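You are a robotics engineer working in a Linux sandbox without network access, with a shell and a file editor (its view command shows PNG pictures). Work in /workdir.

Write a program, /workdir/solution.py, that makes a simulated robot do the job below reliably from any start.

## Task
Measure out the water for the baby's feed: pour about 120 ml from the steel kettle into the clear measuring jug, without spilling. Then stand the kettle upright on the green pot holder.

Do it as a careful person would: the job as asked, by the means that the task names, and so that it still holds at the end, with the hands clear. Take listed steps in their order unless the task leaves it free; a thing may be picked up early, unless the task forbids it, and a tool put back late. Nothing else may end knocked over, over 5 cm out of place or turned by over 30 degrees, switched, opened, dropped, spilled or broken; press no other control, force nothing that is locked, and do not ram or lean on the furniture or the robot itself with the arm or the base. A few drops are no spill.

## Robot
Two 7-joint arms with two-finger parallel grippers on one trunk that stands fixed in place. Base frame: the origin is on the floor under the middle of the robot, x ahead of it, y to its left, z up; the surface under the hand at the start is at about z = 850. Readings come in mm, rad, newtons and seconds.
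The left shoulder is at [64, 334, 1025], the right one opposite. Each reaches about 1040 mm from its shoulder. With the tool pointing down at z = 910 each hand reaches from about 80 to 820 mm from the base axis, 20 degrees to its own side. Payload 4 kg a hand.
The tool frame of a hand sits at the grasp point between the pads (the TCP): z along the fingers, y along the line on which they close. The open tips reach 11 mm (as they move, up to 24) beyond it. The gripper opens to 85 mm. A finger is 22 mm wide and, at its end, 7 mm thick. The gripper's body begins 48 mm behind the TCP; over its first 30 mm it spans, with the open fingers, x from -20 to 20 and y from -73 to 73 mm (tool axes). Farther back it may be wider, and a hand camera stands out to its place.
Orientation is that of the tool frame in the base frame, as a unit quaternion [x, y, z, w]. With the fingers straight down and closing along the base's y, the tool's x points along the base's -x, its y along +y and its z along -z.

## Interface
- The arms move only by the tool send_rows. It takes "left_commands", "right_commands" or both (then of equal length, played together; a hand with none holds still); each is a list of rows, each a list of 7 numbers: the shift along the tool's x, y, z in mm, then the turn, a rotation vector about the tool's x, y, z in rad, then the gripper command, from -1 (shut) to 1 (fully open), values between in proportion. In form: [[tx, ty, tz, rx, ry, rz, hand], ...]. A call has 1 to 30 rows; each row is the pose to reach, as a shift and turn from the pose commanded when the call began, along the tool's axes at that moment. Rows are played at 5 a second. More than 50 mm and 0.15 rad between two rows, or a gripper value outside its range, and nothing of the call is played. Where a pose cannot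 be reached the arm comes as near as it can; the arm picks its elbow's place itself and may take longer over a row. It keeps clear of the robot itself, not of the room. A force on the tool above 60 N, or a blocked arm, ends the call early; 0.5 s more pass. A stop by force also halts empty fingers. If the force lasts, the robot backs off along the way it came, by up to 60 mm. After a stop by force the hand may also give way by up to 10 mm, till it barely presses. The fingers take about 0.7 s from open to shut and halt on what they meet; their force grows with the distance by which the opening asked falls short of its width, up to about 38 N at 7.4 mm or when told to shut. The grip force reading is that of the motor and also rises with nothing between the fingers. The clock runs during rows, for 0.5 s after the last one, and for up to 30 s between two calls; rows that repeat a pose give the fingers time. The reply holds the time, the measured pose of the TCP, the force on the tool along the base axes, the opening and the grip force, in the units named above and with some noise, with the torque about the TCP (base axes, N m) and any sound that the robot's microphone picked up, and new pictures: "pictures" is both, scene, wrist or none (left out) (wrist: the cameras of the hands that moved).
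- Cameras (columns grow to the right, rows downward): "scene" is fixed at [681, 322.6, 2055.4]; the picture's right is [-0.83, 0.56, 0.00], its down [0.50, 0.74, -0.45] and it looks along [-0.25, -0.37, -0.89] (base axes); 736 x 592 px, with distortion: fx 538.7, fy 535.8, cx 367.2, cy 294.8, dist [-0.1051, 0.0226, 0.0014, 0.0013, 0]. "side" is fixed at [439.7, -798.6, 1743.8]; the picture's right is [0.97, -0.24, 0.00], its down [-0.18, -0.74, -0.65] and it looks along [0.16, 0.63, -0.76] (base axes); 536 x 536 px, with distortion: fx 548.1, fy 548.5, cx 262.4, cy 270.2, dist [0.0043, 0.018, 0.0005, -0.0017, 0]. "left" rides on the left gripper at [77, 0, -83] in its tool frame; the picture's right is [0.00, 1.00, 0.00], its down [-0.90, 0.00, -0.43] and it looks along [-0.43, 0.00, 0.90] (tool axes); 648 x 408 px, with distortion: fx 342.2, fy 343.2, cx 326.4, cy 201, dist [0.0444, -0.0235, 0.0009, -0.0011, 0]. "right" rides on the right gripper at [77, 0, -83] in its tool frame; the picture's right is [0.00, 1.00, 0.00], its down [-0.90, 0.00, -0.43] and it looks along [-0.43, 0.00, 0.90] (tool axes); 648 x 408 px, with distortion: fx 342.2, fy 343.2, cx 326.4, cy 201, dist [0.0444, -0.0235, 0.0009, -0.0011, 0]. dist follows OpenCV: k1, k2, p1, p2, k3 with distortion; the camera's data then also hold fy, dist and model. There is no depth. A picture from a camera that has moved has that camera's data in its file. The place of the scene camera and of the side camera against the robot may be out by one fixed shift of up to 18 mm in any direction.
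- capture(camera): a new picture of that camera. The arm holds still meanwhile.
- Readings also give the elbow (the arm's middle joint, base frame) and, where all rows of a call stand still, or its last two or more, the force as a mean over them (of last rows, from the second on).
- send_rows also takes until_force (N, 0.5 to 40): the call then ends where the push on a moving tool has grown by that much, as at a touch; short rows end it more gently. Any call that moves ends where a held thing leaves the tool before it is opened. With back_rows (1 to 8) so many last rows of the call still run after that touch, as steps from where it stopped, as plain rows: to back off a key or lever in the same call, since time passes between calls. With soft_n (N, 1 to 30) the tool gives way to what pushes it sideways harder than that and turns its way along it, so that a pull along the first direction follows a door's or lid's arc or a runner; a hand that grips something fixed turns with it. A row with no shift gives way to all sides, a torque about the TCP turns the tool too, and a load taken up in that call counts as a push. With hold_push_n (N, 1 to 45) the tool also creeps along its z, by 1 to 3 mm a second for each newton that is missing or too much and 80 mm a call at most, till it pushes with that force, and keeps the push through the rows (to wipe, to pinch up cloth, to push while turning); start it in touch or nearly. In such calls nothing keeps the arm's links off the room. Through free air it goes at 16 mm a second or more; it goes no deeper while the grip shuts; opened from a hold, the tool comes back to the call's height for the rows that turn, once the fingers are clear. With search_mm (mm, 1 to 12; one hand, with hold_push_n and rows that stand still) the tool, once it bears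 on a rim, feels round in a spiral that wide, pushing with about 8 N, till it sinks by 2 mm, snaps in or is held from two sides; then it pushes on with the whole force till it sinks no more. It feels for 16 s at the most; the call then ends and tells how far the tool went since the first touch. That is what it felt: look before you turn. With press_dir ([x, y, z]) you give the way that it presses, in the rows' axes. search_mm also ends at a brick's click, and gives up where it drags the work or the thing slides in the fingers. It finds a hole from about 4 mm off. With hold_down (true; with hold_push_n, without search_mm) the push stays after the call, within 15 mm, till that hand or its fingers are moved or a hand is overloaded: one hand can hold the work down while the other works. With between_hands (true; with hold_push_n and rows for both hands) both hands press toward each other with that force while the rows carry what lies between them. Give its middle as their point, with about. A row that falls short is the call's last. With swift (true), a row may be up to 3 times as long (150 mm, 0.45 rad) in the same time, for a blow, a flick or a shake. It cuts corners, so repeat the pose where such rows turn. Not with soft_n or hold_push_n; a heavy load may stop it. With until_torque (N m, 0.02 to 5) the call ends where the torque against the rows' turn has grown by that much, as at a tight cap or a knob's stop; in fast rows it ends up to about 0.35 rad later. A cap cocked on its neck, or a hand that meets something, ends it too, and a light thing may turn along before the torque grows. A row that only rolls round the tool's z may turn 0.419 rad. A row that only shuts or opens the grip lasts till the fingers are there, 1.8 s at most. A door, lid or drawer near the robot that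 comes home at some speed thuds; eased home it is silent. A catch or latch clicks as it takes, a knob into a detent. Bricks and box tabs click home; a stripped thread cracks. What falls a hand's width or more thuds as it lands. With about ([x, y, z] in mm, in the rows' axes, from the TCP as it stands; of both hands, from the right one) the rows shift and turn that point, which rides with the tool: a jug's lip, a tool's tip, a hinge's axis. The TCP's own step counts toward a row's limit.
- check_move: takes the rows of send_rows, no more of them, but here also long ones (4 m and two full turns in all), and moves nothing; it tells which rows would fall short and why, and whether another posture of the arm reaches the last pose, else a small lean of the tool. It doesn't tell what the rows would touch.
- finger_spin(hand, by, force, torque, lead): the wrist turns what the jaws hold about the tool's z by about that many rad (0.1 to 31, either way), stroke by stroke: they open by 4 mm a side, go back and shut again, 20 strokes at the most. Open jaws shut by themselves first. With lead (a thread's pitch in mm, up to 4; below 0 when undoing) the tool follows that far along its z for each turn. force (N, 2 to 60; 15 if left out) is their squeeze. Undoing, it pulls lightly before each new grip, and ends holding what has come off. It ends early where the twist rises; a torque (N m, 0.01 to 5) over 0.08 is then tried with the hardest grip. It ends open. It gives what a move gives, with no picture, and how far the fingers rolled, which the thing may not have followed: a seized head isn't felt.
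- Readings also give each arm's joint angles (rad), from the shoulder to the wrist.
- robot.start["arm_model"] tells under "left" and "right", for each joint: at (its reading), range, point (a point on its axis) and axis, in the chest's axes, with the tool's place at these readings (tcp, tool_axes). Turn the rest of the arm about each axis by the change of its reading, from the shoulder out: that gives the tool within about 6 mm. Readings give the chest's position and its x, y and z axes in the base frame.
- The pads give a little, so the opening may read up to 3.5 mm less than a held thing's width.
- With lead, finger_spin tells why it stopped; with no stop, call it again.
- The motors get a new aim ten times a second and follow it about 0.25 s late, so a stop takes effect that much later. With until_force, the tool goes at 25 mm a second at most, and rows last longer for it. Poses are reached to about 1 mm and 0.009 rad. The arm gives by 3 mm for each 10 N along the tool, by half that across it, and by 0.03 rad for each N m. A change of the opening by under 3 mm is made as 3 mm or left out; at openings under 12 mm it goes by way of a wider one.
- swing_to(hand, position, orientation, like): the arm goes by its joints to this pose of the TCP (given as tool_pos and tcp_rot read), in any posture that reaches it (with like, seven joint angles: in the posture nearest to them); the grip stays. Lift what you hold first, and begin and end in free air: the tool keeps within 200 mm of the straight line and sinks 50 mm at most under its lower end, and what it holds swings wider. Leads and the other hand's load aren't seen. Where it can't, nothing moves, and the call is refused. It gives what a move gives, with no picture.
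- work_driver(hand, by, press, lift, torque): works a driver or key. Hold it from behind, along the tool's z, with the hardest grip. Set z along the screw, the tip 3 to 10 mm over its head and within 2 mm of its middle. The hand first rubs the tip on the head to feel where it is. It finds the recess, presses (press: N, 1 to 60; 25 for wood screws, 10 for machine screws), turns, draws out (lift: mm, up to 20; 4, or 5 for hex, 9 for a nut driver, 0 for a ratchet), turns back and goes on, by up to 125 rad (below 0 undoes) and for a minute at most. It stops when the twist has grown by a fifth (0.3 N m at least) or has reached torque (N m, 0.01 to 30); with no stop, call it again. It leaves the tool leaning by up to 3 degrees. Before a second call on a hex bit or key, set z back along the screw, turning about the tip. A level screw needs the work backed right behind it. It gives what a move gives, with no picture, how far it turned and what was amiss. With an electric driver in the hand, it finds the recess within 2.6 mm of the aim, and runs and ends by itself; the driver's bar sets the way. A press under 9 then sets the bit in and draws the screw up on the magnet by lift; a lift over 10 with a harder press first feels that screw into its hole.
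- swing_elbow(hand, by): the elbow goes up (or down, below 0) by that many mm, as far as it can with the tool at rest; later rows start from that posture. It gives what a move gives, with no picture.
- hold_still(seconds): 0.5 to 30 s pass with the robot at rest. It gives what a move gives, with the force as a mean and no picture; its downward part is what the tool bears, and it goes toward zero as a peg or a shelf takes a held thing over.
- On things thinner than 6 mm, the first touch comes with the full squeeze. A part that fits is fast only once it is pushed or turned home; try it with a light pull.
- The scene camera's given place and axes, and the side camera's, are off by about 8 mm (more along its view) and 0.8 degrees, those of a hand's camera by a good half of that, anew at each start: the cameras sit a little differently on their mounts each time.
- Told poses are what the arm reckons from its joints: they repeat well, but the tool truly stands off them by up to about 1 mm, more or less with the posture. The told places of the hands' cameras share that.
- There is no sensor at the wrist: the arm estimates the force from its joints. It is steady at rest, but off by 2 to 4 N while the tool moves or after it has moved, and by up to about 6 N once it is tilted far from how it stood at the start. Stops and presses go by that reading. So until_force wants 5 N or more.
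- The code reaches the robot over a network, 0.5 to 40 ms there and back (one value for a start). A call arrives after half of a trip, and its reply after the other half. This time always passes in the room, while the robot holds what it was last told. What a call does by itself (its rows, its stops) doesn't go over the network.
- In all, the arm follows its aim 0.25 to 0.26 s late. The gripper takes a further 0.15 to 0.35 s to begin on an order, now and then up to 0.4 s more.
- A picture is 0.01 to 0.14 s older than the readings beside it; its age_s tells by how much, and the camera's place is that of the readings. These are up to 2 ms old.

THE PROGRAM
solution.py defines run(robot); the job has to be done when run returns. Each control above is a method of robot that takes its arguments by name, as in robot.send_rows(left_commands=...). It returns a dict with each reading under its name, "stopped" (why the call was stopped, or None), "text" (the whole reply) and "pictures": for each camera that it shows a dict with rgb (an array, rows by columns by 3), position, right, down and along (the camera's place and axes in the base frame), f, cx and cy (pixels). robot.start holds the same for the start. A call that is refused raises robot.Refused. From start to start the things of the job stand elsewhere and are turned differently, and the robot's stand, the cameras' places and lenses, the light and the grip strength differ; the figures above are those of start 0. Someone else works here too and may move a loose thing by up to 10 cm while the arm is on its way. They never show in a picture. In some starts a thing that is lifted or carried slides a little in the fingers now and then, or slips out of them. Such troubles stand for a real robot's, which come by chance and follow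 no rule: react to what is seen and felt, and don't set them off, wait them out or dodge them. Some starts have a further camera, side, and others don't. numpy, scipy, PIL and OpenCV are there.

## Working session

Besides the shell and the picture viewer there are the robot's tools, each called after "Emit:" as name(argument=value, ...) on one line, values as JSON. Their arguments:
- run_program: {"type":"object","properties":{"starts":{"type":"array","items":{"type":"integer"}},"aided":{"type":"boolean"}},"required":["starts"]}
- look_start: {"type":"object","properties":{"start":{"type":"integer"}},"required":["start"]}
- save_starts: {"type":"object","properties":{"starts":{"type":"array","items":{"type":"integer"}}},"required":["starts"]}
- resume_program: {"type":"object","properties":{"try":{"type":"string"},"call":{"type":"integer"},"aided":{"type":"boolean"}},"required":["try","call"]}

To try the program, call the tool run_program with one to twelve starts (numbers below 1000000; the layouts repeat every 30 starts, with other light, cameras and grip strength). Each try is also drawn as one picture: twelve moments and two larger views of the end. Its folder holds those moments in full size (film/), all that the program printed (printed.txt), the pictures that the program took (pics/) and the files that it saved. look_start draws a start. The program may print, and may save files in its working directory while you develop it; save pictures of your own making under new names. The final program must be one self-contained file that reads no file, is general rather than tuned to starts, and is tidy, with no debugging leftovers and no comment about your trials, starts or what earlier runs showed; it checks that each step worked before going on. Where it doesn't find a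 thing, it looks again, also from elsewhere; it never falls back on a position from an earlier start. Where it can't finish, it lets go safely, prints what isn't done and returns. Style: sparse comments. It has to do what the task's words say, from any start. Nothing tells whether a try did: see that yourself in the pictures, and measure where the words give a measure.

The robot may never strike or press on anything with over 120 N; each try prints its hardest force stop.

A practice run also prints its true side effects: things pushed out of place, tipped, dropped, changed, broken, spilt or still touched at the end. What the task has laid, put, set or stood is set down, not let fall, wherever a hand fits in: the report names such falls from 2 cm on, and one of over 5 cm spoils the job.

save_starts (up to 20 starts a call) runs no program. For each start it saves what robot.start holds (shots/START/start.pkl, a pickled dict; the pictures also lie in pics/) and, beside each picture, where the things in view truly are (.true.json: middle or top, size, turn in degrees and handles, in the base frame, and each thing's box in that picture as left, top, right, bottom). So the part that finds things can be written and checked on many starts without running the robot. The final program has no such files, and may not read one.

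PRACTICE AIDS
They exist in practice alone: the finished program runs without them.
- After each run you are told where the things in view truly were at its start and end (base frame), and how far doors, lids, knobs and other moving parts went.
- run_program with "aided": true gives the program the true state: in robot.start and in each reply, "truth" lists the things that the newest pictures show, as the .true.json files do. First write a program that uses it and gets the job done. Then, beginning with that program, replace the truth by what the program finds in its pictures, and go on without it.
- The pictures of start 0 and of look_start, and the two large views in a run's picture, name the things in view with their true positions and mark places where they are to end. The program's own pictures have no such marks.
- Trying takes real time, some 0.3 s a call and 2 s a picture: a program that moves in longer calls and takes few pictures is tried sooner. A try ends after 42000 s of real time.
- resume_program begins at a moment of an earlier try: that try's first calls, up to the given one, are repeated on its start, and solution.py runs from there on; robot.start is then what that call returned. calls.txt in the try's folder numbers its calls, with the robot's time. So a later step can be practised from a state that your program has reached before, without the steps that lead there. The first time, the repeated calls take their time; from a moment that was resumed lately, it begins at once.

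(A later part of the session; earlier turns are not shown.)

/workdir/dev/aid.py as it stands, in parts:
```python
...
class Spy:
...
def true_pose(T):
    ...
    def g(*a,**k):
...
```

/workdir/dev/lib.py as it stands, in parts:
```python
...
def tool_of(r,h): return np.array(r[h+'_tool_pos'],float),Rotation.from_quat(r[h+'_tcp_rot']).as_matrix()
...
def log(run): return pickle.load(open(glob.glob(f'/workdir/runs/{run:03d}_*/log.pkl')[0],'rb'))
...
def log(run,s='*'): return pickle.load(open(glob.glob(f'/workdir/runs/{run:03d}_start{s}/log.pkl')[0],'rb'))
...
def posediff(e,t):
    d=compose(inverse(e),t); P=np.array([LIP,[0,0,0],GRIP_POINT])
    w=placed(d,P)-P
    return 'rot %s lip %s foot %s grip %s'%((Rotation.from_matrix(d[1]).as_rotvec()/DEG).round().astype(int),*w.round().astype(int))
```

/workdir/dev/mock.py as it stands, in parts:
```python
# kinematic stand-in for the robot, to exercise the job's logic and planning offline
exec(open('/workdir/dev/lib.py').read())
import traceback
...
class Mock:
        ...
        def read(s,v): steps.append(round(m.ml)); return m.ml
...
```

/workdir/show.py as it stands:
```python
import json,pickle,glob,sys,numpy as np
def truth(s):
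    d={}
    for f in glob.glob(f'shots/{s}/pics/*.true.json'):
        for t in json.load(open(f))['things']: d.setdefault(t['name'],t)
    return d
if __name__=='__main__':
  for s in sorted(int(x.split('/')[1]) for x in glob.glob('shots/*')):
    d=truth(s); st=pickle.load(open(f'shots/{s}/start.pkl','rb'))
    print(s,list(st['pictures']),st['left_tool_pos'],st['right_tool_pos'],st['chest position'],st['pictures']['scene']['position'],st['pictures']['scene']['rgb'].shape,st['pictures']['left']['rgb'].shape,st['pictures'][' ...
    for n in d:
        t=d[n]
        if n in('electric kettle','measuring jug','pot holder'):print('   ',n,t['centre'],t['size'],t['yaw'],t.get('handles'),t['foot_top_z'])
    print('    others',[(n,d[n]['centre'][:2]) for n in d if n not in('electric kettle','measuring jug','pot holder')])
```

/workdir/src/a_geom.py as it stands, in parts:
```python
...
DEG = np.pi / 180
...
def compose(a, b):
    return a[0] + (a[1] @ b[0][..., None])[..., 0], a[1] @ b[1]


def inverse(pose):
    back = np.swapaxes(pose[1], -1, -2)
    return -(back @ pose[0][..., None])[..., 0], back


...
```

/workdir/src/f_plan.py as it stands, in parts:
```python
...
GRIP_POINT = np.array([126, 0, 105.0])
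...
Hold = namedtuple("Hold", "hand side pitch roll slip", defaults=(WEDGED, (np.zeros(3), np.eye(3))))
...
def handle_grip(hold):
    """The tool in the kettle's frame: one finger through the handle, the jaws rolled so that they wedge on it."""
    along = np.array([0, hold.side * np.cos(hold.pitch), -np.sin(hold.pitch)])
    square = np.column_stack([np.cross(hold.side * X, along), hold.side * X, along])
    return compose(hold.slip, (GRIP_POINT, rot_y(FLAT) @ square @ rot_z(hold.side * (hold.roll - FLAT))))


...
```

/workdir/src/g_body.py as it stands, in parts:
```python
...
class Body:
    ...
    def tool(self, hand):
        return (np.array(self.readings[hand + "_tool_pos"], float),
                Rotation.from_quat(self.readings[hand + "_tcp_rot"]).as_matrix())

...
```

```bash
cd /workdir; cat dev/lib.py; ls runs/021_start55/ runs/021_start55/pics | head -40; ls runs
```

```text
import sys,pickle,time,glob,json
sys.path.insert(0,'/workdir')
for f in sorted(glob.glob('/workdir/src/[a-y]_*.py')): exec(compile(open(f).read(),f,'exec'))
from show import truth
np.set_printoptions(precision=2,suppress=True,linewidth=170)
def start(s): return pickle.load(open(f'/workdir/shots/{s}/start.pkl','rb'))
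def places(T):
    k,j,p=T.get('electric kettle'),T.get('measuring jug'),T.get('pot holder'); out=[]
    for t,d in((k,27.5),(j,14.5),(p,0)):
        if t is None: out.append(None); continue
        a=t['yaw']*DEG; out.append(np.r_[np.array(t['centre'][:2])-(d*heading(a)[:2] if d else 9.5*heading(a+np.pi/2)[:2]),a])
    return out
def gam(im,g=.7): return (255*(np.clip(im,0,255)/255.)**g).astype(np.uint8)
def savepng(n,im): cv2.imwrite(n,np.ascontiguousarray(im[...,::-1]))
def tile(ims,cols,out='/workdir/pics/m.png'):
    ims=[np.dstack([i]*3) if i.ndim==2 else i for i in ims]
    h=max(i.shape[0] for i in ims); w=max(i.shape[1] for i in ims); o=np.zeros((h*((len(ims)+cols-1)//cols),w*cols,3),np.uint8)
    for k,i in enumerate(ims): o[k//cols*h:k//cols*h+i.shape[0],k%cols*w:k%cols*w+i.shape[1]]=i
    savepng(out,o)
def label(im,t): 
    im=np.ascontiguousarray(im); cv2.putText(im,str(t),(3,14),0,.5,(255,255,0),1); return im
def room_of(s):
    room=Room()
    for n,p in zip(('kettle','jug','holder'),places(truth(s))): room.put(n,p)
    room.survey([View(start(s)['pictures']['scene'])]); return room
def why(room,hand,trail,ignore=('kettle',)):
    B=arm_balls(hand,trail); out={}
    h=B[...,2]-COUNTER; g=h-ARM_RADII; out['counter']=(int(g.min()),*map(int,np.unravel_index(g.argmin(),g.shape)))
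    for n,L in room.layers.items():
        if n in ignore: continue
        for d,top in L:
            g=np.hypot(lookup(d,B),np.maximum(h-top,0))-ARM_RADII
            out[f'{n}{top}']=(int(g.min()),*map(int,np.unravel_index(g.argmin(),g.shape)))
    sl=np.minimum(trail-JOINT_MIN,JOINT_MAX-trail)
    return {k:v for k,v in out.items() if v[0]<45},'slack',sl.min(0),'q6',np.abs(trail[:,5]).min().round(2),'stride',np.abs(np.diff(trail,axis=0)).max().round(2),'E',B[:,17,2].min().round()
def tool_of(r,h): return np.array(r[h+'_tool_pos'],float),Rotation.from_quat(r[h+'_tcp_rot']).as_matrix()
def draw(v,pts,box=None,z=3,g=.7,col=(255,0,0),im=None):
    uv=v.project(pts).reshape(-1,2)
    if box is None:
        ok=uv[v.covers(uv)]; lo=np.maximum(ok.min(0)-15,0).astype(int); hi=(ok.max(0)+15).astype(int); box=(*lo,*hi)
    c=cv2.resize(gam(v.rgb if im is None else im,g)[box[1]:box[3],box[0]:box[2]],None,fx=z,fy=z,interpolation=cv2.INTER_CUBIC)
    for p in (uv-box[:2]+.5)*z-.5: cv2.circle(c,(int(round(p[0])),int(round(p[1]))),1,col,-1)
    return c
def grid(im,r1,r2,s,step=20):
    im=np.ascontiguousarray(im).copy()
    for x in range(int(np.ceil(r1[0]/step)*step),int(r1[1]),step):
        u=int(round((x-r1[0])/s)); im[::5,u]=(255,255,0); cv2.putText(im,str(x),(u+1,10),0,.35,(255,0,0))
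    for y in range(int(np.ceil(r2[0]/step)*step),int(r2[1]),step):
        v=min(int(round((r2[1]-y)/s)),im.shape[0]-1); im[v,::5]=(255,255,0); cv2.putText(im,str(y),(1,v-1),0,.35,(255,0,0))
    return im
def ortho(v,o,e1,e2,r1,r2,s=.5,g=.7,step=20):
    a=np.arange(r1[0],r1[1],s); b=np.arange(r2[1],r2[0],-s)
    uv=v.project(o+a[None,:,None]*e1+b[:,None,None]*e2).astype(np.float32)
    im=gam(cv2.remap(v.rgb,uv[...,0],uv[...,1],cv2.INTER_CUBIC),g)
    return grid(im,r1,r2,s,step) if step else im
def log(run): return pickle.load(open(glob.glob(f'/workdir/runs/{run:03d}_*/log.pkl')[0],'rb'))
def views(run):
    L=log(run); st=L[0][2]; m={h:calibrate(st['pictures'][h],tool_of(st,h)) for h in OTHER}; m.update(scene=np.zeros(3),side=np.zeros(3)); out=[]; last=dict(st)
    for t,n,r,T in L:
        if n=='capture':
            (c,p),=r['pictures'].items(); v=View(p,m[c]); v.tag,v.cam,v.T,v.r,v.run=t,c,T,dict(last),run; v.now={x['name'] for x in r.get('truth',[])}; out.append(v)
        else: last.update(r)
    return out
def torques(h,q,load=0,moment=None):
    (p,R),pts,ax=forward(h,q); S,E,W=pts[0],pts[3],pts[5]; u,f,z=unit(E-S),unit(W-E),R[:,2]
    ms=[(1.1636,S+100*u,1),(1.1636,S+328*u,2),(.93,E+75*f,3),(.678,E+272*f,4),(.678,W+45*z,5),(.5,W+136*z,6),(1.05,W+217*z,6),(load/9.81,p,6)]
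    return np.array([sum(np.dot(ax[j],np.cross((c-pts[j])/1000,-9.81*m*Z)) for m,c,k in ms if k>=j) for j in range(7)])
def log(run,s='*'): return pickle.load(open(glob.glob(f'/workdir/runs/{run:03d}_start{s}/log.pkl')[0],'rb'))
def views(run,s='*'):
    L=log(run,s); st=L[0][2]; m={h:calibrate(st['pictures'][h],tool_of(st,h)) for h in OTHER}; m.update(scene=np.zeros(3),side=np.zeros(3)); out=[]; last=dict(st)
    for t,n,r,T in L:
        if n=='capture':
            (c,p),=r['pictures'].items(); v=View(p,m[c]); v.tag,v.cam,v.T,v.r,v.run=t,c,T,dict(last),(run,s); v.now={x['name']:x for x in r.get('truth',[])}; out.append(v)
        else: last.update(r)
    return out

def log(run,s='*'):
    L=pickle.load(open(glob.glob(f'/workdir/runs/{run:03d}_start{s}/log.pkl')[0],'rb'))
    for x in L:
        for p in x[2].get('pictures',{}).values():
            if isinstance(p['rgb'],bytes): p['rgb']=cv2.imdecode(np.frombuffer(p['rgb'],np.uint8),1)
    return L
def unwrapj(v,jug,s=.2,rng=(-70,70),zs=(-6,42),im=None,da=.5):
    foot=standing(jug)[0]; a0=bearing(v.eye-foot); a=a0+np.arange(*rng,da)*DEG; z=np.arange(zs[1],zs[0],-s)
    P=foot+(46.5+.07*(z[:,None,None]-3.5))*heading(a)+z[:,None,None]*Z
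    uv=v.project(P).astype(np.float32); return cv2.remap(v.rgb if im is None else im,uv[...,0],uv[...,1],cv2.INTER_CUBIC)
def stretch(im):
    im=im.astype(float); lo,hi=np.percentile(im,(1,99.5)); return np.clip((im-lo)/(hi-lo)*255,0,255).astype(np.uint8)

def views(run,s='*',tags=None):
    import os
    d=glob.glob(f'/workdir/runs/{run:03d}_start{s}')[0]; L=pickle.load(open(d+'/log.pkl','rb')); st=L[0][2]
    def dec(p):
        if isinstance(p['rgb'],bytes): p['rgb']=cv2.imdecode(np.frombuffer(p['rgb'],np.uint8),1)
        return p
    if not os.path.exists(d+'/mount.pkl'): pickle.dump({h:hand_correction(dec(st['pictures'][h]),tool_of(st,h)) for h in OTHER},open(d+'/mount.pkl','wb'))
    m={h:np.r_[x,0,0,0][:6] for h,x in pickle.load(open(d+'/mount.pkl','rb')).items()}; m.update(scene=np.zeros(6),side=np.zeros(6)); out=[]; last=dict(st)
    for t,n,r,T in L:
        if n=='capture':
            if tags and t not in tags: continue
            (c,p),=r['pictures'].items(); v=View(dec(p),m[c]); v.tag,v.cam,v.T,v.r,v.run=t,c,T,dict(last),(run,s); v.now={x['name']:x for x in r.get('truth',[])}; out.append(v)
            if c in OTHER: v.mask_fingers(tool_of(last,c),last[c+'_finger_gap'])
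        else: last.update(r)
    return out
R20=[(20,s) for s in (0,2,7,15,21,26)]
def allviews(runs,*tags): return [v for r in runs for v in views(*r,tags)]
from scipy.optimize import least_squares
exec(open('/workdir/dev/aid.py').read().split('from scipy.optimize import least_squares')[1].split('def hook')[0])
NAMES=('kettle','jug','holder')
def overlay(v,name,pose,z=2,size=None):
    o=OUTLINES[name]; eye=((v.eye-pose[0])@pose[1])[None]
    f=(unit(eye-o.middles)*o.normals).sum(-1)>0.05
    S=o.strokes[f].reshape(-1,3)
    if o.cone: S=np.r_[S,o.flanks(eye).reshape(-1,3)]
    P=placed(pose,S); uv=v.project(P); ok=uv[v.covers(uv)]
    if not len(ok): return np.zeros((50,50,3),np.uint8)
    lo=np.maximum(ok.min(0)-15,0).astype(int); hi=(ok.max(0)+15).astype(int)
    if size: z=size/max(hi-lo)
    return draw(v,P,(*lo,*hi),z)
def perr(name,p,t):
    d=p-t; d[2]=(wrap(4*d[2])/4 if name=='holder' else wrap(d[2]))/DEG; return d.round(1)
def posediff(e,t):
    d=compose(inverse(e),t); P=np.array([LIP,[0,0,0],GRIP_POINT])
    w=placed(d,P)-P
    return 'rot %s lip %s foot %s grip %s'%((Rotation.from_matrix(d[1]).as_rotvec()/DEG).round().astype(int),*w.round().astype(int))
runs/021_start55/:
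calls.txt
film
film.png
log.pkl
pics
printed.txt
solution.py

runs/021_start55/pics:
000_left.json
000_left.png
000_right.json
000_right.png
000_scene.json
000_scene.png
000_side.json
000_side.png
001_scene.json
001_scene.png
002_side.json
002_side.png
012_scene.json
012_scene.png
013_side.json
013_side.png
015_left.json
015_left.png
018_left.json
018_left.png
020_left.json
020_left.png
023_left.json
023_left.png
025_left.json
025_left.png
028_left.json
028_left.png
032_scene.json
032_scene.png
003_start9
004_start8
005_start3
006_start9
007_start3
008_start1
009_start1
010_start1
011_start1
012_start1
013_start1
014_start9
015_start9
016_start9
017_start9
018_start12
018_start9
019_start9
020_start0
020_start15
020_start2
020_start21
020_start26
020_start7
021_start31
021_start36
021_start38
021_start43
021_start46
021_start52
021_start55
021_start57
```

```bash
cd /workdir; export OMP_NUM_THREADS=1; cat > /tmp/a.py <<'E'
exec(open('/workdir/dev/lib.py').read())
L=log(21,55)
for i in range(128,182):
    t,n,r,T=L[i]
    if n=='capture':
        k={x['name']:x for x in r.get('truth',[])}.get('electric kettle')
        print(i,t,n,list(r['pictures']),k and (k['centre'],k['yaw'],k['tilt']))
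        continue
    k={x['name']:x for x in r.get('truth',[])}.get('electric kettle')
    s=''
    if k and r['job']['hold']:
        hold=Hold(*r['job']['hold']); e=compose(tool_of(r,'left'),inverse(handle_grip(hold)))
        try: s=posediff(e,true_pose({x['name']:x for x in r['truth']}))
        except Exception as ex: s=repr(ex)
    print(i,'%.1f'%r['clock'],t,n,np.array(r['left_tool_pos']),'gap',r['left_finger_gap'],r['left_grip_force'],np.array(r['left_wrist_force']),s)
E
python3 /tmp/a.py
```

```text
128 233.4 take_kettle/reach/grip send_rows [ 519.3 -198.   983.2] gap 58.4 0.0 [ 1.7  0.3 -0.1] 
129 236.9 take_kettle/reach send_rows [ 558.4 -255.3  955.8] gap 58.4 0.4 [-0.8  2.1  0.4] 
130 240.1 take_kettle/reach/grip send_rows [ 559.5 -255.6  953.8] gap 27.3 33.4 [ 1.5  0.  -2.5] 
131 242.2 take_kettle send_rows [ 558.8 -255.1  980.4] gap 27.3 33.5 [ 1.7  1.  -9.3] rot [0 1 0] lip [ 4 -4  6] foot [ 0 -4  4] grip [ 2 -4  1]
132 243.8 take_kettle hold_still [ 558.7 -255.2  980.4] gap 27.3 33.4 [  1.8   1.5 -10.5] rot [0 1 0] lip [ 4 -4  5] foot [ 0 -4  4] grip [ 2 -4  1]
133 246.4 take_kettle send_rows [ 559.1 -256.4 1134.4] gap 27.3 33.5 [  0.9   0.1 -11.1] rot [0 1 0] lip [ 4 -5  5] foot [ 0 -4  4] grip [ 2 -4  1]
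134 take_kettle/refit capture ['scene'] ([638.0, -200.0, 1129.0], -147.0, 1)
135 take_kettle/refit capture ['side'] ([638.0, -200.0, 1129.0], -147.0, 1)
136 249.6 pour/travel/swing swing_to [ 665.1 -111.9 1133.1] gap 27.3 33.3 [ -0.1   1.9 -10.6] rot [-1 -1  0] lip [-1 -5 -4] foot [ 2 -7 -3] grip [ 0 -6 -1]
137 251.9 pour/travel/swing swing_to [ 738.2   65.5 1133.8] gap 26.9 33.3 [ -0.3   0.1 -10. ] rot [-3  0 -1] lip [ 1  1 -3] foot [ 0 -9 -2] grip [ 0 -6 -2]
138 253.9 pour/travel/swing swing_to [ 750.2  284.8 1133.3] gap 27.3 33.5 [  0.6   0.  -11.4] rot [-2  0 -1] lip [ 0  1 -2] foot [ 0 -8 -2] grip [ 0 -6 -2]
139 255.9 pour/travel/swing swing_to [ 506.5   94.7 1133.7] gap 26.9 33.9 [  2.2   1.2 -10.3] rot [-5  1 -3] lip [ 1 13 -2] foot [-2 -6 -3] grip [-1 -3 -5]
140 257.5 pour/travel/swing swing_to [ 298.6  -17.5 1134. ] gap 26.9 34.4 [ 1.9  0.7 -9.2] rot [-5  1 -2] lip [ 1 12 -3] foot [-2 -7 -3] grip [ 0 -3 -5]
141 260.7 pour/travel/swing swing_to [ 298.6  -17.1 1133.5] gap 26.9 33.8 [  1.8   1.2 -10.1] rot [-6  1 -2] lip [ 1 11 -3] foot [-1 -9 -3] grip [ 0 -3 -5]
142 262.0 pour/travel/swing swing_to [ 298.5  -17.  1133.5] gap 26.9 33.7 [ 2.   1.5 -9.9] rot [-5  1 -2] lip [ 1 11 -3] foot [-1 -8 -3] grip [ 0 -3 -5]
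143 263.5 pour hold_still [ 298.4  -17.2 1133.5] gap 26.9 34.1 [  1.9   1.5 -10. ] rot [-6  1 -2] lip [ 1 11 -3] foot [-1 -9 -3] grip [ 0 -3 -5]
144 pour/locate capture ['right'] ([396.0, -19.0, 1123.0], 178.0, 6)
145 265.7 pour/search/travel/swing swing_to [ 298.4  -17.  1133.5] gap 26.9 34.1 [ 1.6  1.2 -9.4] rot [-6  1 -2] lip [ 1 11 -3] foot [-1 -9 -3] grip [ 0 -2 -5]
146 pour/search/locate capture ['right'] ([396.0, -19.0, 1123.0], 178.0, 6)
147 269.6 pour/rest/travel/swing swing_to [ 298.4  -17.1 1133.5] gap 26.9 33.5 [ 1.7  1.5 -8.4] rot [-6  1 -2] lip [ 1 10 -3] foot [ -1 -10  -3] grip [ 0 -3 -5]
148 272.0 pour/travel/swing swing_to [ 474.9  214.5 1133.3] gap 26.9 33.9 [  1.4   0.1 -10. ] rot [-6  0 -1] lip [ 1 10 -4] foot [ -1 -10  -3] grip [ 0 -3 -5]
149 273.9 pour/travel/swing swing_to [ 339.6   72.  1133.6] gap 26.9 34.1 [ 1.7  0.5 -8.8] rot [-5  1 -2] lip [ 1 12 -3] foot [-2 -7 -3] grip [ 0 -3 -5]
150 274.8 pour/travel/swing swing_to [ 309.8   46.6 1133.6] gap 26.9 34.0 [ 2.1  0.7 -8.5] rot [-7  2 -3] lip [ 3 20 -2] foot [-4 -5 -3] grip [ 0  0 -8]
151 278.0 pour/travel/swing swing_to [ 309.3   47.1 1133.4] gap 26.9 34.1 [ 2.2  1.1 -9.3] rot [-7  2 -3] lip [ 2 19 -2] foot [-4 -6 -3] grip [-1  0 -8]
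152 279.5 pour/travel/swing swing_to [ 309.4   47.1 1133.4] gap 26.9 33.7 [ 2.3  1.6 -9.9] rot [-7  2 -3] lip [ 2 19 -2] foot [-4 -7 -3] grip [-1  0 -8]
153 281.0 pour hold_still [ 309.3   47.  1133.4] gap 26.9 33.7 [ 2.4  1.5 -9.7] rot [-7  2 -3] lip [ 2 19 -2] foot [-4 -6 -3] grip [-1  0 -8]
154 pour/locate capture ['right'] ([402.0, 15.0, 1123.0], 162.0, 7)
155 283.6 pour/search/travel/swing swing_to [ 309.3   47.1 1133.4] gap 26.9 33.8 [  2.6   0.1 -10.4] rot [-7  2 -3] lip [ 2 19 -2] foot [-4 -7 -3] grip [-1  0 -8]
156 pour/search/locate capture ['right'] ([402.0, 16.0, 1123.0], 162.0, 7)
157 287.4 pour/rest/travel/swing swing_to [ 309.3   47.  1133.4] gap 26.9 34.1 [  1.9  -0.7 -10.3] rot [-7  2 -3] lip [ 2 19 -2] foot [-4 -7 -3] grip [-1  0 -8]
158 288.3 pour/rest/travel/swing swing_to [ 309.4   47.1 1133.4] gap 26.9 33.4 [  2.4  -0.6 -10.1] rot [-7  2 -3] lip [ 2 19 -2] foot [-4 -7 -3] grip [-1  0 -8]
159 290.8 pour/travel/swing swing_to [ 561.9   94.2 1133.6] gap 26.2 34.2 [ 1.7  1.8 -9.5] rot [-10   2  -3] lip [ 3 28 -4] foot [-4 -8 -4] grip [ 0  5 -9]
160 292.9 pour/travel/swing swing_to [ 307.9   46.2 1133.5] gap 26.2 33.6 [ 2.2  0.9 -9.9] rot [-10   2  -4] lip [ 3 31 -4] foot [-4 -5 -4] grip [-1  5 -9]
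161 296.1 pour/travel/swing swing_to [ 307.8   46.  1134.3] gap 26.2 33.7 [ 2.2  0.  -8.6] rot [-10   2  -4] lip [ 3 31 -4] foot [-4 -5 -4] grip [-1  5 -9]
162 297.8 pour/travel/swing swing_to [ 307.8   46.1 1134.3] gap 26.2 33.4 [ 2.2  0.8 -9.4] rot [-10   2  -4] lip [ 3 31 -4] foot [-4 -5 -4] grip [-1  5 -9]
163 299.3 pour hold_still [ 307.8   46.1 1134.3] gap 26.2 34.2 [ 2.1  0.9 -9.5] rot [-10   2  -4] lip [ 3 30 -4] foot [-4 -5 -4] grip [-1  5 -9]
164 pour/locate capture ['right'] ([399.0, 9.0, 1122.0], 162.0, 10)
165 301.9 pour/search/travel/swing swing_to [ 307.8   46.1 1134.3] gap 26.2 34.1 [ 2.9 -0.1 -9.3] rot [-10   2  -4] lip [ 3 30 -4] foot [-4 -5 -4] grip [-1  5 -9]
166 pour/search/locate capture ['right'] ([399.0, 9.0, 1122.0], 162.0, 10)
167 305.7 pour/rest/travel/swing swing_to [ 307.8   46.  1134.3] gap 26.2 33.8 [ 0.4  0.7 -9.8] rot [-10   2  -3] lip [ 3 30 -4] foot [-4 -5 -4] grip [-1  5 -9]
168 306.7 pour/rest/travel/swing swing_to [ 307.8   46.  1134.3] gap 26.2 33.7 [ 0.7  1.  -9.3] rot [-10   2  -3] lip [ 3 30 -4] foot [-4 -5 -4] grip [-1  5 -9]
169 309.2 pour/travel/swing swing_to [ 560.4   93.2 1132.7] gap 26.2 33.7 [  1.6   0.9 -11.8] rot [-10   2  -3] lip [ 3 28 -5] foot [-4 -7 -4] grip [ 0  5 -9]
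170 311.3 pour/travel/swing swing_to [ 307.8   45.4 1134.3] gap 26.9 33.4 [ 3.   0.7 -9. ] rot [-11   2  -3] lip [ 3 36 -7] foot [-4 -1 -6] grip [  0  10 -11]
171 314.5 pour/travel/swing swing_to [ 307.8   45.8 1134. ] gap 26.9 33.4 [  1.5   0.7 -10.4] rot [-11   2  -4] lip [ 3 36 -6] foot [-4 -2 -6] grip [  0   9 -11]
172 316.2 pour/travel/swing swing_to [ 307.7   45.8 1134. ] gap 26.9 33.5 [  1.1   1.  -10.1] rot [-11   2  -3] lip [ 3 36 -7] foot [-4 -2 -6] grip [  0   9 -11]
173 317.7 pour hold_still [ 307.7   45.7 1134. ] gap 26.9 33.5 [  1.   1. -10.] rot [-11   2  -3] lip [ 3 36 -7] foot [-4 -1 -6] grip [  0  10 -11]
174 pour/locate capture ['right'] ([398.0, 4.0, 1120.0], 161.0, 11)
175 320.3 pour/search/travel/swing swing_to [ 307.6   45.8 1134. ] gap 26.9 33.8 [ 0.8  0.8 -9.6] rot [-10   2  -3] lip [ 3 35 -7] foot [-4 -2 -6] grip [  0   9 -11]
176 pour/search/locate capture ['right'] ([397.0, 5.0, 1120.0], 162.0, 11)
177 324.0 pour/rest/travel/swing swing_to [ 307.6   45.7 1134. ] gap 26.9 33.8 [ 1.4  0.7 -9.1] rot [-11   2  -3] lip [ 3 35 -7] foot [-4 -3 -6] grip [  0  10 -11]
178 325.0 pour/rest/travel/swing swing_to [ 307.7   45.7 1134. ] gap 26.9 33.9 [ 1.7  0.7 -9.1] rot [-11   2  -3] lip [ 3 35 -6] foot [-4 -3 -5] grip [  0  10 -11]
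179 327.5 pour/travel/swing swing_to [ 560.5   93.6 1132.7] gap 26.9 33.8 [ -0.1   0.8 -10.4] rot [-13   1  -6] lip [  3  54 -15] foot [ -2   5 -10] grip [  0  17 -13]
180 329.5 pour/travel/swing swing_to [ 318.1   43.3 1138.2] gap 0.0 18.4 [ 3.1 -0.8  0.4] rot [ -5 -84 -48] lip [   65   337 -1096] foot [ 126  208 -877] grip [-102  208 -854]
181 331.0 back_off hold_still [ 318.1   43.6 1137.7] gap 0.0 18.1 [ 3.  -0.6  0.5] 
```

```bash
cd /workdir; tail -30 runs/021_start55/printed.txt | cut -c1-400; ls runs/021_start55/film; cat dev/mock.py | head -120
```

```text
698.0 #375 > search kettle
700.4 #376   travel search left 311 ('0.0', None) 0.1s
700.4 #377   find locate 648 0.15 kettle [ 576. -169.] -175 err [ 430.  255. -109.] 1.0s
704.0 #378   travel rest left 1 ('0.0', None) 0.0s
704.0 #380   find spot 736 0.15 kettle [436. -89.] -55 err [289. 335.  11.] 0.4s
704.0 #380   find spot 536 0.11 kettle [579.  58.] -173 err [ 433.  481. -107.] 0.3s
704.0 #380   find spot 736 0.24 kettle [ 243. -379.] -2 err [96. 44. 64.] 2.7s
704.0 #380   find spot 536 0.22 kettle [1124.  983.] 140 err [ 978. 1407. -154.] 1.5s
713.0 #382   travel search left 305 ('0.1', None) 0.1s
713.0 #383   find locate 648 0.13 kettle [757.  30.] 76 err [610. 454. 142.] 1.0s
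719.0 #385   travel rest left 1 ('0.0', None) 0.0s
721.1 #386   travel search right 409 ('0.1', None) 0.1s
721.1 #387   find locate 648 0.24 kettle [ 436. -464.] 149 err [ 289.  -41. -145.] 1.0s
724.1 #388   travel rest right 1 ('0.0', None) 0.0s
726.4 #389   travel search left 425 ('0.0', None) 0.1s
726.4 #390   find locate 648 0.13 kettle [121. 304.] 19 err [-26. 728.  85.] 1.1s
729.5 #391   travel rest left 1 ('0.0', None) 0.0s
734.5 #393   travel search right 225 ('0.0', None) 0.1s
734.5 #394   find locate 648 0.14 kettle [807.  81.] -70 err [660. 505.  -4.] 1.1s
737.8 #395   travel search right 179 ('0.1', None) 0.1s
737.8 #396   find locate 648 0.14 kettle [794.  13.] 135 err [ 647.  437. -159.] 1.0s
740.8 #397   travel search right 144 ('0.0', None) 0.1s
740.8 #398   find locate 648 0.16 kettle [761. 234.] 80 err [614. 658. 146.] 1.1s
Trouble: the kettle cannot be found.
740.8 #398 > give_up
740.8 #398 > back_off
753.1 #405   travel rest right 1 ('0.0', None) 0.0s
Not done: the kettle does not stand on the pot holder.
Not done as asked: poured about 0 ml.
753.1 #405 calls 406 cpu 215
00_0s.png
01_42s.png
02_82s.png
03_114s.png
04_166s.png
05_231s.png
06_347s.png
07_409s.png
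08_478s.png
09_566s.png
10_674s.png
11_753s.png
# kinematic stand-in for the robot, to exercise the job's logic and planning offline
exec(open('/workdir/dev/lib.py').read())
import traceback
hand_correction=lambda *a: np.zeros(6); View.mask_fingers=lambda *a: None
class Mock:
    class Refused(Exception): pass
    def __init__(s,n,things=None,events={}):
        s.start=start(n); s.r={k:v for k,v in s.start.items() if k!='pictures'}; s.t=0; s.calls=0; s.pics=0
        s.q={h:np.array(s.r[h+'_joint angles']) for h in OTHER}; s.aim={h:tool_of(s.r,h) for h in OTHER}; s.gap=dict.fromkeys(OTHER,85.)
        s.P=things or dict(zip(NAMES,places(truth(n)))); s.K=standing(s.P['kettle']); s.held=None; s.ml=0; s.events=dict(events); s.maxtilt=0
    def reply(s,dt,stopped=None):
        s.t+=dt; s.calls+=1
        if s.held:
            h,g=s.held; s.K=compose(s.aim[h],inverse(g)); s.P['kettle']=place_of(s.K); tilt=np.arctan2(*s.K[1][2,::2])/DEG
            s.ml+=max((tilt-68)*22-s.ml,0)*(1-np.exp(-dt/3))
        r={'stopped':stopped,'clock':s.t}
        for h in OTHER:
            p,R=s.aim[h]; w=11*(bool(s.held) and s.held[0]==h and s.K[0][2]>COUNTER+s.floor()+1)
            r.update({h+'_tool_pos':p,h+'_tcp_rot':Rotation.from_matrix(R).as_quat(),h+'_joint angles':s.q[h],h+'_finger_gap':s.gap[h],h+'_mean force':[0,0,-w],h+'_grip_force':0})
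        return r
    def floor(s): return 12*(apart(s.P['kettle'],s.P['holder'])<150)
    def capture(s,camera): s.pics+=1; return {'pictures':{camera:s.start['pictures'][camera]}}
    def hold_still(s,seconds): return s.reply(seconds)
    def swing_to(s,hand,position,orientation,like):
        s.q[hand]=np.array(like); s.aim[hand]=np.array(position),Rotation.from_quat(orientation).as_matrix(); return s.reply(2)
    def send_rows(s,until_force=None,**k):
        (n,rows),=k.items(); h=n.split('_')[0]; rows=np.array(rows); stopped=None; assert len(rows)<=30 and abs(rows[:,6]).max()<=1
        assert np.linalg.norm(np.diff(np.r_[[np.zeros(7)],rows][:,:3],axis=0),axis=1).max()<=50
        P=compose(s.aim[h],(rows[:,:3],Rotation.from_rotvec(rows[:,3:6]).as_matrix()))
        if until_force and s.held:
            low=np.nonzero(compose(P,inverse(s.held[1]))[0][:,2]<COUNTER+s.floor())[0]
            if len(low): P=tuple(x[:low[0]+1] for x in P); stopped='touch'
        T,miss=predict(h,s.q[h],[P]); s.q[h]=T[0,-1]; s.aim[h]=P[0][-1],P[1][-1]
        if miss[0]>8 or slack(T[0]).min()<0: print('   MOCK: rows short',h,miss.round(),slack(T[0]).min().round(2))
        o=(rows[-1,6]+1)*42.5
        if o<1 and not s.held:
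            g=compose(inverse(s.K),s.aim[h]); pinch=abs(g[1][1,2])<.5
            ok=np.linalg.norm(g[0]-GRIP_POINT)<20 or pinch
            if ok: s.held=h,g
            s.gap[h]=(40 if pinch else 27.4) if ok else 0
        elif o>=1:
            s.gap[h]=o
            if s.held and s.held[0]==h: s.held=None; s.K=standing(s.P['kettle'],s.floor())
        return s.reply(len(P[0])/5+.5,stopped)
def trial(n,things=None,loud=False,moves={}):
    global find,track,Gauge
    m=Mock(n,things); count={}
    def find(view,name,around,radius,height=0,allowed=None):
        count[name]=count.get(name,0)+1
        if (name,count[name]) in moves: m.P[name]=m.P[name]+moves[name,count[name]]; m.K=m.K if m.held else standing(m.P['kettle'])
        return (m.P[name].copy(),.7) if apart(m.P[name],around)<radius else (np.array(around,float),.1)
    def track(views,expected): return m.K,.7
    class Gauge:
        def __init__(s,*a): s.ml=m.ml
        jug_in_place=lambda s,v:True
        speckle=lambda s,v:.02+.05*(m.ml>s.ml+1)
        def read(s,v): steps.append(round(m.ml)); return m.ml
    steps=[]; saved={}
    for f in 'take_kettle tow_kettle pour put_aside put_on_holder back_off give_up search'.split():
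        saved[f]=getattr(Job,f); setattr(Job,f,lambda s,*a,f=f:(steps.append(f.replace('_kettle','')[:9]),saved[f](s,*a))[1])
    t=time.time()
    try: run(m)
    except Exception: traceback.print_exc(file=sys.stdout)
    for f in saved: setattr(Job,f,saved[f])
    print(n,'ml %.0f off %.0f'%(m.ml,apart(m.P['kettle'],m.P['holder'])),'t %.0f calls %d pics %d cpu %.0f'%(m.t,m.calls,m.pics,time.time()-t),*steps[3:],flush=True)
    return m
if __name__=='__main__':
    for n in map(int,sys.argv[1:]): trial(n)
```

```bash
cd /workdir; export OMP_NUM_THREADS=1; cat > dev/creep.py <<'E'
exec(open('/workdir/dev/lib.py').read())
def creep(run,s):
    L=pickle.load(open(glob.glob(f'/workdir/runs/{run:03d}_start{s}/log.pkl')[0],'rb')); last=None; prev=L[0][2]; out=[]
    for i,(t,n,r,T) in enumerate(L):
        if n in('capture','start'): continue
        now={x['name']:x for x in r.get('truth',[])}; hold=r.get('job',{}).get('hold')
        if hold and 'electric kettle' in now:
            h=hold[0]; tool=tool_of(r,h); K=true_pose(now); g=compose(inverse(K),tool)
            if last and last[0]==hold[:3] and last[3]==prev['clock']:
                p0=tool_of(prev,h); d=np.linalg.norm(tool[0]-p0[0]); a=Rotation.from_matrix(tool[1]@p0[1].T).magnitude()/DEG
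                if d>8 or a>3:
                    dg=g[0]-last[1][0]; dr=Rotation.from_matrix(g[1]@last[1][1].T).as_rotvec()/DEG
                    out.append((i,t,n,d,a,r['clock']-prev['clock'],np.linalg.norm(K[0]-last[2][0]),hold[1]*dg[1],dg[2],dr,hold[1]*(g[0]-GRIP_POINT)[1],(g[0]-GRIP_POINT)[2],r[h+'_finger_gap'],hold[2]/DEG))
            last=hold[:3],g,K,r['clock']
        elif not hold: last=None
        prev=r
    return out
if __name__=='__main__':
  for s in sys.argv[2:]:
    print('--',s)
    for i,t,n,d,a,dt,dk,dy,dz,dr,y,z,gap,p in creep(int(sys.argv[1]),s):
        if n=='swing_to' or abs(dy)>2 or abs(dz)>2: print(i,t[-22:].ljust(22),'d %3.0f a %2.0f dt %.1f k %3.0f | deeper %4.1f up %4.1f'%(d,a,dt,dk,dy,dz),dr.round(),'| %3.0f %3.0f'%(y,z),gap,'%.0f'%p)
E
python3 dev/creep.py 21 31 36 38 43 46 52 55 57
```

```text
-- 31
48 pour/travel/swing      d  55 a 14 dt 3.6 k  72 | deeper  0.3 up  0.1 [0. 0. 0.] |   6  -0 27.1 12
49 pour/travel/swing      d  16 a  4 dt 1.8 k  26 | deeper  0.4 up -0.2 [ 0.  0. -0.] |   6  -1 27.1 12
50 pour/travel/swing      d  16 a  3 dt 1.9 k  20 | deeper -0.5 up -0.2 [-0. -0. -0.] |   6  -1 27.1 12
51 pour/travel/swing      d  14 a  4 dt 2.5 k  22 | deeper  0.4 up  0.4 [ 0.  0. -0.] |   6  -0 27.1 12
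52 pour/travel/swing      d  11 a  9 dt 2.0 k  26 | deeper -0.0 up -0.3 [ 0. -0.  1.] |   6  -1 27.1 12
53 pour/travel/swing      d  61 a 21 dt 1.9 k  70 | deeper -0.2 up  0.1 [-0.  0. -1.] |   6  -1 27.1 12
158 put_aside/travel/swing d  54 a 18 dt 3.2 k  66 | deeper -0.1 up -0.1 [ 0.  0. -0.] |   6   3 21.1 12
159 put_aside/travel/swing d  21 a 11 dt 2.8 k  42 | deeper -0.7 up -0.6 [-0.  0. -0.] |   5   2 21.1 12
160 put_aside/travel/swing d  28 a  2 dt 1.9 k  30 | deeper  0.5 up  0.2 [ 0. -0. -0.] |   6   2 21.1 12
161 put_aside/travel/swing d  45 a  0 dt 2.0 k  45 | deeper -0.4 up  0.4 [-0.  0. -0.] |   5   3 21.1 12
162 put_aside/travel/swing d  93 a  2 dt 2.1 k  94 | deeper  0.8 up -0.3 [-0.  0.  0.] |   6   2 21.1 12
163 put_aside/travel/swing d 215 a 10 dt 2.0 k 214 | deeper -0.1 up  0.4 [ 0. -0. -0.] |   6   3 21.1 12
164 put_aside/travel/swing d 108 a  4 dt 1.5 k 109 | deeper -0.0 up -0.8 [ 0.  0. -0.] |   6   2 21.1 12
211 on_holder/travel/swing d 223 a 19 dt 3.7 k 189 | deeper  0.1 up -0.2 [ 0. -0.  0.] |   1  -1 27.1 12
212 on_holder/travel/swing d 135 a 10 dt 1.4 k 116 | deeper  0.4 up  0.1 [ 0.  0. -0.] |   2  -1 27.1 12
-- 36
68 pour/travel/swing      d 186 a 16 dt 4.1 k 213 | deeper  0.0 up -0.1 [-0.  1.  1.] |   4   2 31.2 12
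69 pour/travel/swing      d 126 a  2 dt 2.7 k 124 | deeper -0.8 up -0.2 [ 0.  0. -0.] |   3   1 31.2 12
70 pour/travel/swing      d 124 a  2 dt 1.8 k 124 | deeper  0.6 up -0.4 [-0.  0.  0.] |   4   1 31.2 12
71 pour/travel/swing      d 178 a 11 dt 1.8 k 176 | deeper  0.2 up  0.6 [-0. -0. -0.] |   4   2 31.2 12
72 pour/travel/swing      d  60 a  4 dt 1.1 k  57 | deeper -0.5 up -0.3 [-0.  0.  0.] |   3   1 31.2 12
179 on_holder/travel/swing d  62 a  5 dt 3.4 k  69 | deeper  0.2 up  0.2 [-1.  1.  1.] |   3   9 30.4 12
180 on_holder/travel/swing d  33 a  2 dt 2.7 k  36 | deeper -0.2 up  0.1 [0. 0. 0.] |   3   9 30.8 12
181 on_holder/travel/swing d  26 a  8 dt 2.1 k  44 | deeper  0.3 up -0.0 [-1.  0.  0.] |   3   9 30.8 12
182 on_holder/travel/swing d  21 a  9 dt 1.4 k  37 | deeper  0.3 up  0.1 [-0.  0.  0.] |   4   9 31.2 12
-- 38
44 take_kettle            d 155 a  3 dt 3.5 k 153 | deeper  2.5 up  3.7 [ 4. -3.  2.] |   4   3 25.6 12
47 pour/travel/swing      d 164 a  7 dt 4.2 k 159 | deeper -0.5 up  0.1 [ 0.  0. -1.] |   3   3 25.6 12
48 pour/travel/swing      d 340 a 30 dt 1.6 k 339 | deeper  0.6 up  0.2 [-0. -0.  0.] |   4   3 25.6 12
80 pour/seek_flow         d   7 a  4 dt 2.7 k  18 | deeper -0.1 up  2.1 [-0. -8. -0.] |   4   5 21.8 12
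160 pour                   d  11 a 15 dt 1.7 k  38 | deeper  3.7 up  0.2 [-1.  1. -1.] |   7   6 21.8 12
167 put_aside/travel/swing d  23 a 10 dt 3.8 k  44 | deeper  0.0 up  0.3 [-0.  0.  0.] |   7   6 21.8 12
168 put_aside/travel/swing d  16 a 13 dt 2.0 k  33 | deeper  0.1 up -0.2 [0. 0. 0.] |   7   5 21.8 12
169 put_aside/travel/swing d  26 a 12 dt 1.7 k  28 | deeper -0.2 up -0.3 [-0. -0.  0.] |   7   5 22.1 12
170 put_aside/travel/swing d  63 a 21 dt 2.0 k  58 | deeper -0.1 up  0.6 [ 0. -0.  0.] |   7   6 22.1 12
171 put_aside/travel/swing d  93 a 23 dt 2.0 k  87 | deeper  0.2 up -0.5 [-0.  0.  0.] |   7   5 22.1 12
172 put_aside/travel/swing d 112 a 22 dt 1.8 k 100 | deeper  0.3 up  0.2 [ 0. -0. -0.] |   7   5 22.1 12
173 put_aside/travel/swing d  30 a  5 dt 0.9 k  27 | deeper -0.6 up -0.1 [ 0.  0. -0.] |   7   5 22.1 12
219 on_holder/travel/swing d 280 a 17 dt 4.1 k 306 | deeper -0.3 up  0.4 [ 1. -1. -2.] |   2  -1 25.9 12
220 on_holder/travel/swing d 224 a  5 dt 2.3 k 233 | deeper  0.5 up  0.0 [ 0. -0.  0.] |   2  -1 25.9 12
221 on_holder/travel/swing d 166 a  5 dt 2.7 k 154 | deeper -0.5 up -0.2 [-0. -0.  0.] |   2  -1 25.9 12
222 on_holder/travel/swing d  23 a  1 dt 0.9 k  21 | deeper  0.1 up  3.1 [ 1. -4.  2.] |   2   2 24.3 12
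-- 43
48 pour/travel/swing      d  69 a 12 dt 3.3 k  61 | deeper  5.7 up -0.1 [1. 1. 1.] |   7   1 28.7 22
49 pour/travel/swing      d  22 a  9 dt 1.9 k  24 | deeper  0.6 up  0.0 [-0. -0.  1.] |   8   1 28.7 22
50 pour/travel/swing      d  25 a  3 dt 2.5 k  25 | deeper -0.2 up  0.0 [-1.  0.  1.] |   8   1 28.7 22
51 pour/travel/swing      d  18 a  2 dt 1.8 k  16 | deeper -0.0 up -0.1 [-0. -0.  0.] |   8   1 28.7 22
53 pour/travel/swing      d  10 a  5 dt 2.0 k  14 | deeper  0.3 up  0.5 [-0. -0.  0.] |   8   1 28.7 22
54 pour/travel/swing      d  11 a  4 dt 2.2 k  16 | deeper -0.2 up -0.4 [0. 0. 0.] |   8   0 28.7 22
55 pour/travel/swing      d  28 a  7 dt 1.5 k  31 | deeper  0.4 up  0.1 [-0.  0.  0.] |   8   0 28.7 22
56 pour/travel/swing      d 113 a 27 dt 2.0 k 108 | deeper  1.3 up  1.0 [ 2. -0.  0.] |   9   1 29.3 22
57 pour/travel/swing      d 133 a 32 dt 1.8 k 113 | deeper -0.1 up -0.1 [ 0.  0. -0.] |   9   1 29.3 22
58 pour/travel/swing      d 102 a 25 dt 1.6 k  78 | deeper  0.3 up  0.0 [-0.  0.  0.] |   9   1 29.3 22
144 pour/sip               d  24 a  7 dt 1.6 k  22 | deeper  2.0 up -0.3 [ 0. -1. -3.] |  11   3 22.0 22
192 on_holder/travel/swing d 130 a 11 dt 3.2 k 155 | deeper -0.5 up  0.2 [-1.  0. -0.] |  13   4 22.9 22
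193 on_holder/travel/swing d  85 a 12 dt 1.9 k 108 | deeper  0.4 up -0.2 [-0.  0.  0.] |  13   4 22.9 22
194 on_holder/travel/swing d 159 a  2 dt 2.2 k 158 | deeper -0.3 up -0.3 [ 0.  0. -0.] |  13   3 23.2 22
195 on_holder/travel/swing d  28 a 17 dt 2.3 k  62 | deeper  0.2 up  0.6 [ 0.  0. -0.] |  13   4 23.2 22
196 on_holder/travel/swing d  15 a  7 dt 1.1 k  27 | deeper -0.3 up -0.1 [-0.  0. -0.] |  12   4 23.2 22
-- 46
47 pour/travel/swing      d 324 a 47 dt 3.5 k 284 | deeper -0.1 up -0.2 [ 0.  0. -1.] |   4  -1 27.2 22
48 pour/travel/swing      d 165 a 27 dt 1.6 k 138 | deeper -0.1 up -0.0 [-0.  0. -0.] |   4  -1 27.2 22
182 on_holder/travel/swing d 180 a  3 dt 3.0 k 185 | deeper  0.6 up -0.2 [1. 1. 0.] |   4   1 21.1 22
183 on_holder/travel/swing d 156 a  1 dt 1.8 k 157 | deeper -0.7 up  0.2 [-0.  0. -1.] |   3   2 21.8 22
184 on_holder/travel/swing d  63 a  8 dt 2.4 k  77 | deeper -0.4 up -0.3 [ 0.  0. -0.] |   3   1 21.8 22
185 on_holder/travel/swing d  39 a 18 dt 2.1 k  66 | deeper  0.5 up  0.9 [0. 0. 0.] |   4   2 21.8 22
186 on_holder/travel/swing d  69 a 24 dt 3.5 k  37 | deeper  0.3 up -0.3 [ 1.  0. -0.] |   4   2 22.1 22
187 on_holder/travel/swing d  13 a 11 dt 1.5 k  24 | deeper -0.6 up -0.0 [-1.  0. -0.] |   3   2 22.1 22
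-- 52
47 pour/travel/swing      d 230 a 14 dt 3.0 k 238 | deeper -0.1 up -1.0 [0. 2. 1.] |   5  -0 30.4 32
48 pour/travel/swing      d 127 a 16 dt 1.9 k 157 | deeper -0.8 up -0.2 [0. 0. 0.] |   4  -0 30.4 32
49 pour/travel/swing      d  26 a  5 dt 1.2 k  34 | deeper  0.1 up  0.0 [-0.  0.  0.] |   4  -0 30.4 32
57 pour/seek_flow         d  33 a 20 dt 3.0 k  38 | deeper -2.1 up  3.8 [-1. -0. -2.] |   3   3 30.8 32
-- 55
136 pour/travel/swing      d 179 a  7 dt 3.2 k 181 | deeper -0.2 up -0.1 [ 1.  0. -1.] |   4  -1 27.3 22
137 pour/travel/swing      d 192 a 10 dt 2.3 k 202 | deeper  0.3 up  1.5 [ 2. -1.  1.] |   4   1 26.9 22
138 pour/travel/swing      d 220 a 11 dt 2.0 k 231 | deeper -0.4 up -0.1 [-0. -0.  0.] |   4   1 27.3 22
139 pour/travel/swing      d 309 a 36 dt 2.0 k 306 | deeper -3.2 up  2.4 [ 2. -1.  2.] |   1   3 26.9 22
140 pour/travel/swing      d 236 a 26 dt 1.6 k 255 | deeper -0.3 up  0.1 [ 0.  0. -0.] |   0   3 26.9 22
148 pour/travel/swing      d 291 a 25 dt 2.4 k 324 | deeper  0.1 up -0.1 [-0.  0. -0.] |   0   2 26.9 22
149 pour/travel/swing      d 197 a 35 dt 1.9 k 248 | deeper -0.4 up  0.1 [-0. -0.  1.] |   0   3 26.9 22
150 pour/travel/swing      d  39 a  4 dt 0.9 k  49 | deeper -3.2 up  2.6 [ 2. -1.  1.] |  -3   5 26.9 22
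159 pour/travel/swing      d 257 a 42 dt 2.5 k 276 | deeper -5.0 up  0.3 [3. 0. 0.] |  -8   5 26.2 22
160 pour/travel/swing      d 258 a 42 dt 2.1 k 279 | deeper  0.2 up -0.1 [-1. -0.  1.] |  -8   5 26.2 22
169 pour/travel/swing      d 257 a 42 dt 2.5 k 276 | deeper  0.5 up  0.3 [ 1.  0. -0.] |  -8   6 26.2 22
170 pour/travel/swing      d 257 a 42 dt 2.1 k 279 | deeper -5.8 up  1.3 [ 0. -0.  1.] | -14   7 26.9 22
179 pour/travel/swing      d 257 a 42 dt 2.5 k 276 | deeper -8.0 up -0.4 [3. 1. 3.] | -21   6 26.9 22
180 pour/travel/swing      d 248 a 40 dt 2.0 k 989 | deeper 295.1 up -68.9 [-10.  78.  53.] | 274 -63 0.0 22
-- 57
52 pour/travel/swing      d 141 a  4 dt 3.2 k 141 | deeper  0.0 up  0.1 [-0.  0.  0.] |   5  -0 27.6 12
53 pour/travel/swing      d 153 a  6 dt 1.9 k 154 | deeper  0.1 up  0.1 [ 0. -0. -1.] |   5  -0 27.6 12
54 pour/travel/swing      d 183 a  8 dt 1.9 k 193 | deeper -0.2 up -0.3 [ 1.  0. -0.] |   5  -0 27.9 12
55 pour/travel/swing      d  42 a  2 dt 1.0 k  45 | deeper -0.3 up  0.1 [-0.  0. -0.] |   4  -0 27.9 12
192 on_holder/travel/swing d 268 a 24 dt 3.7 k 276 | deeper  0.2 up  0.0 [-1.  0.  1.] |   5   5 22.3 12
193 on_holder/travel/swing d 194 a 14 dt 2.4 k 178 | deeper -3.0 up  4.2 [-2.  5. -0.] |   2   9 25.1 12
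194 on_holder/travel/swing d 162 a  8 dt 2.6 k 177 | deeper -1.8 up  3.6 [-2. -0. -0.] |  -0  13 26.0 12
195 on_holder/travel/swing d 225 a 19 dt 1.7 k 255 | deeper -0.5 up  0.4 [ 0. -0.  0.] |  -1  13 26.0 12
196 on_holder/travel/swing d 239 a 22 dt 1.8 k 276 | deeper -2.0 up  2.2 [-0.  0. -1.] |  -3  15 26.7 12
207 put_on_holder/land     d  19 a  2 dt 2.4 k  26 | deeper -1.5 up  4.5 [-3.  2.  1.] |  -4  20 28.8 12
```

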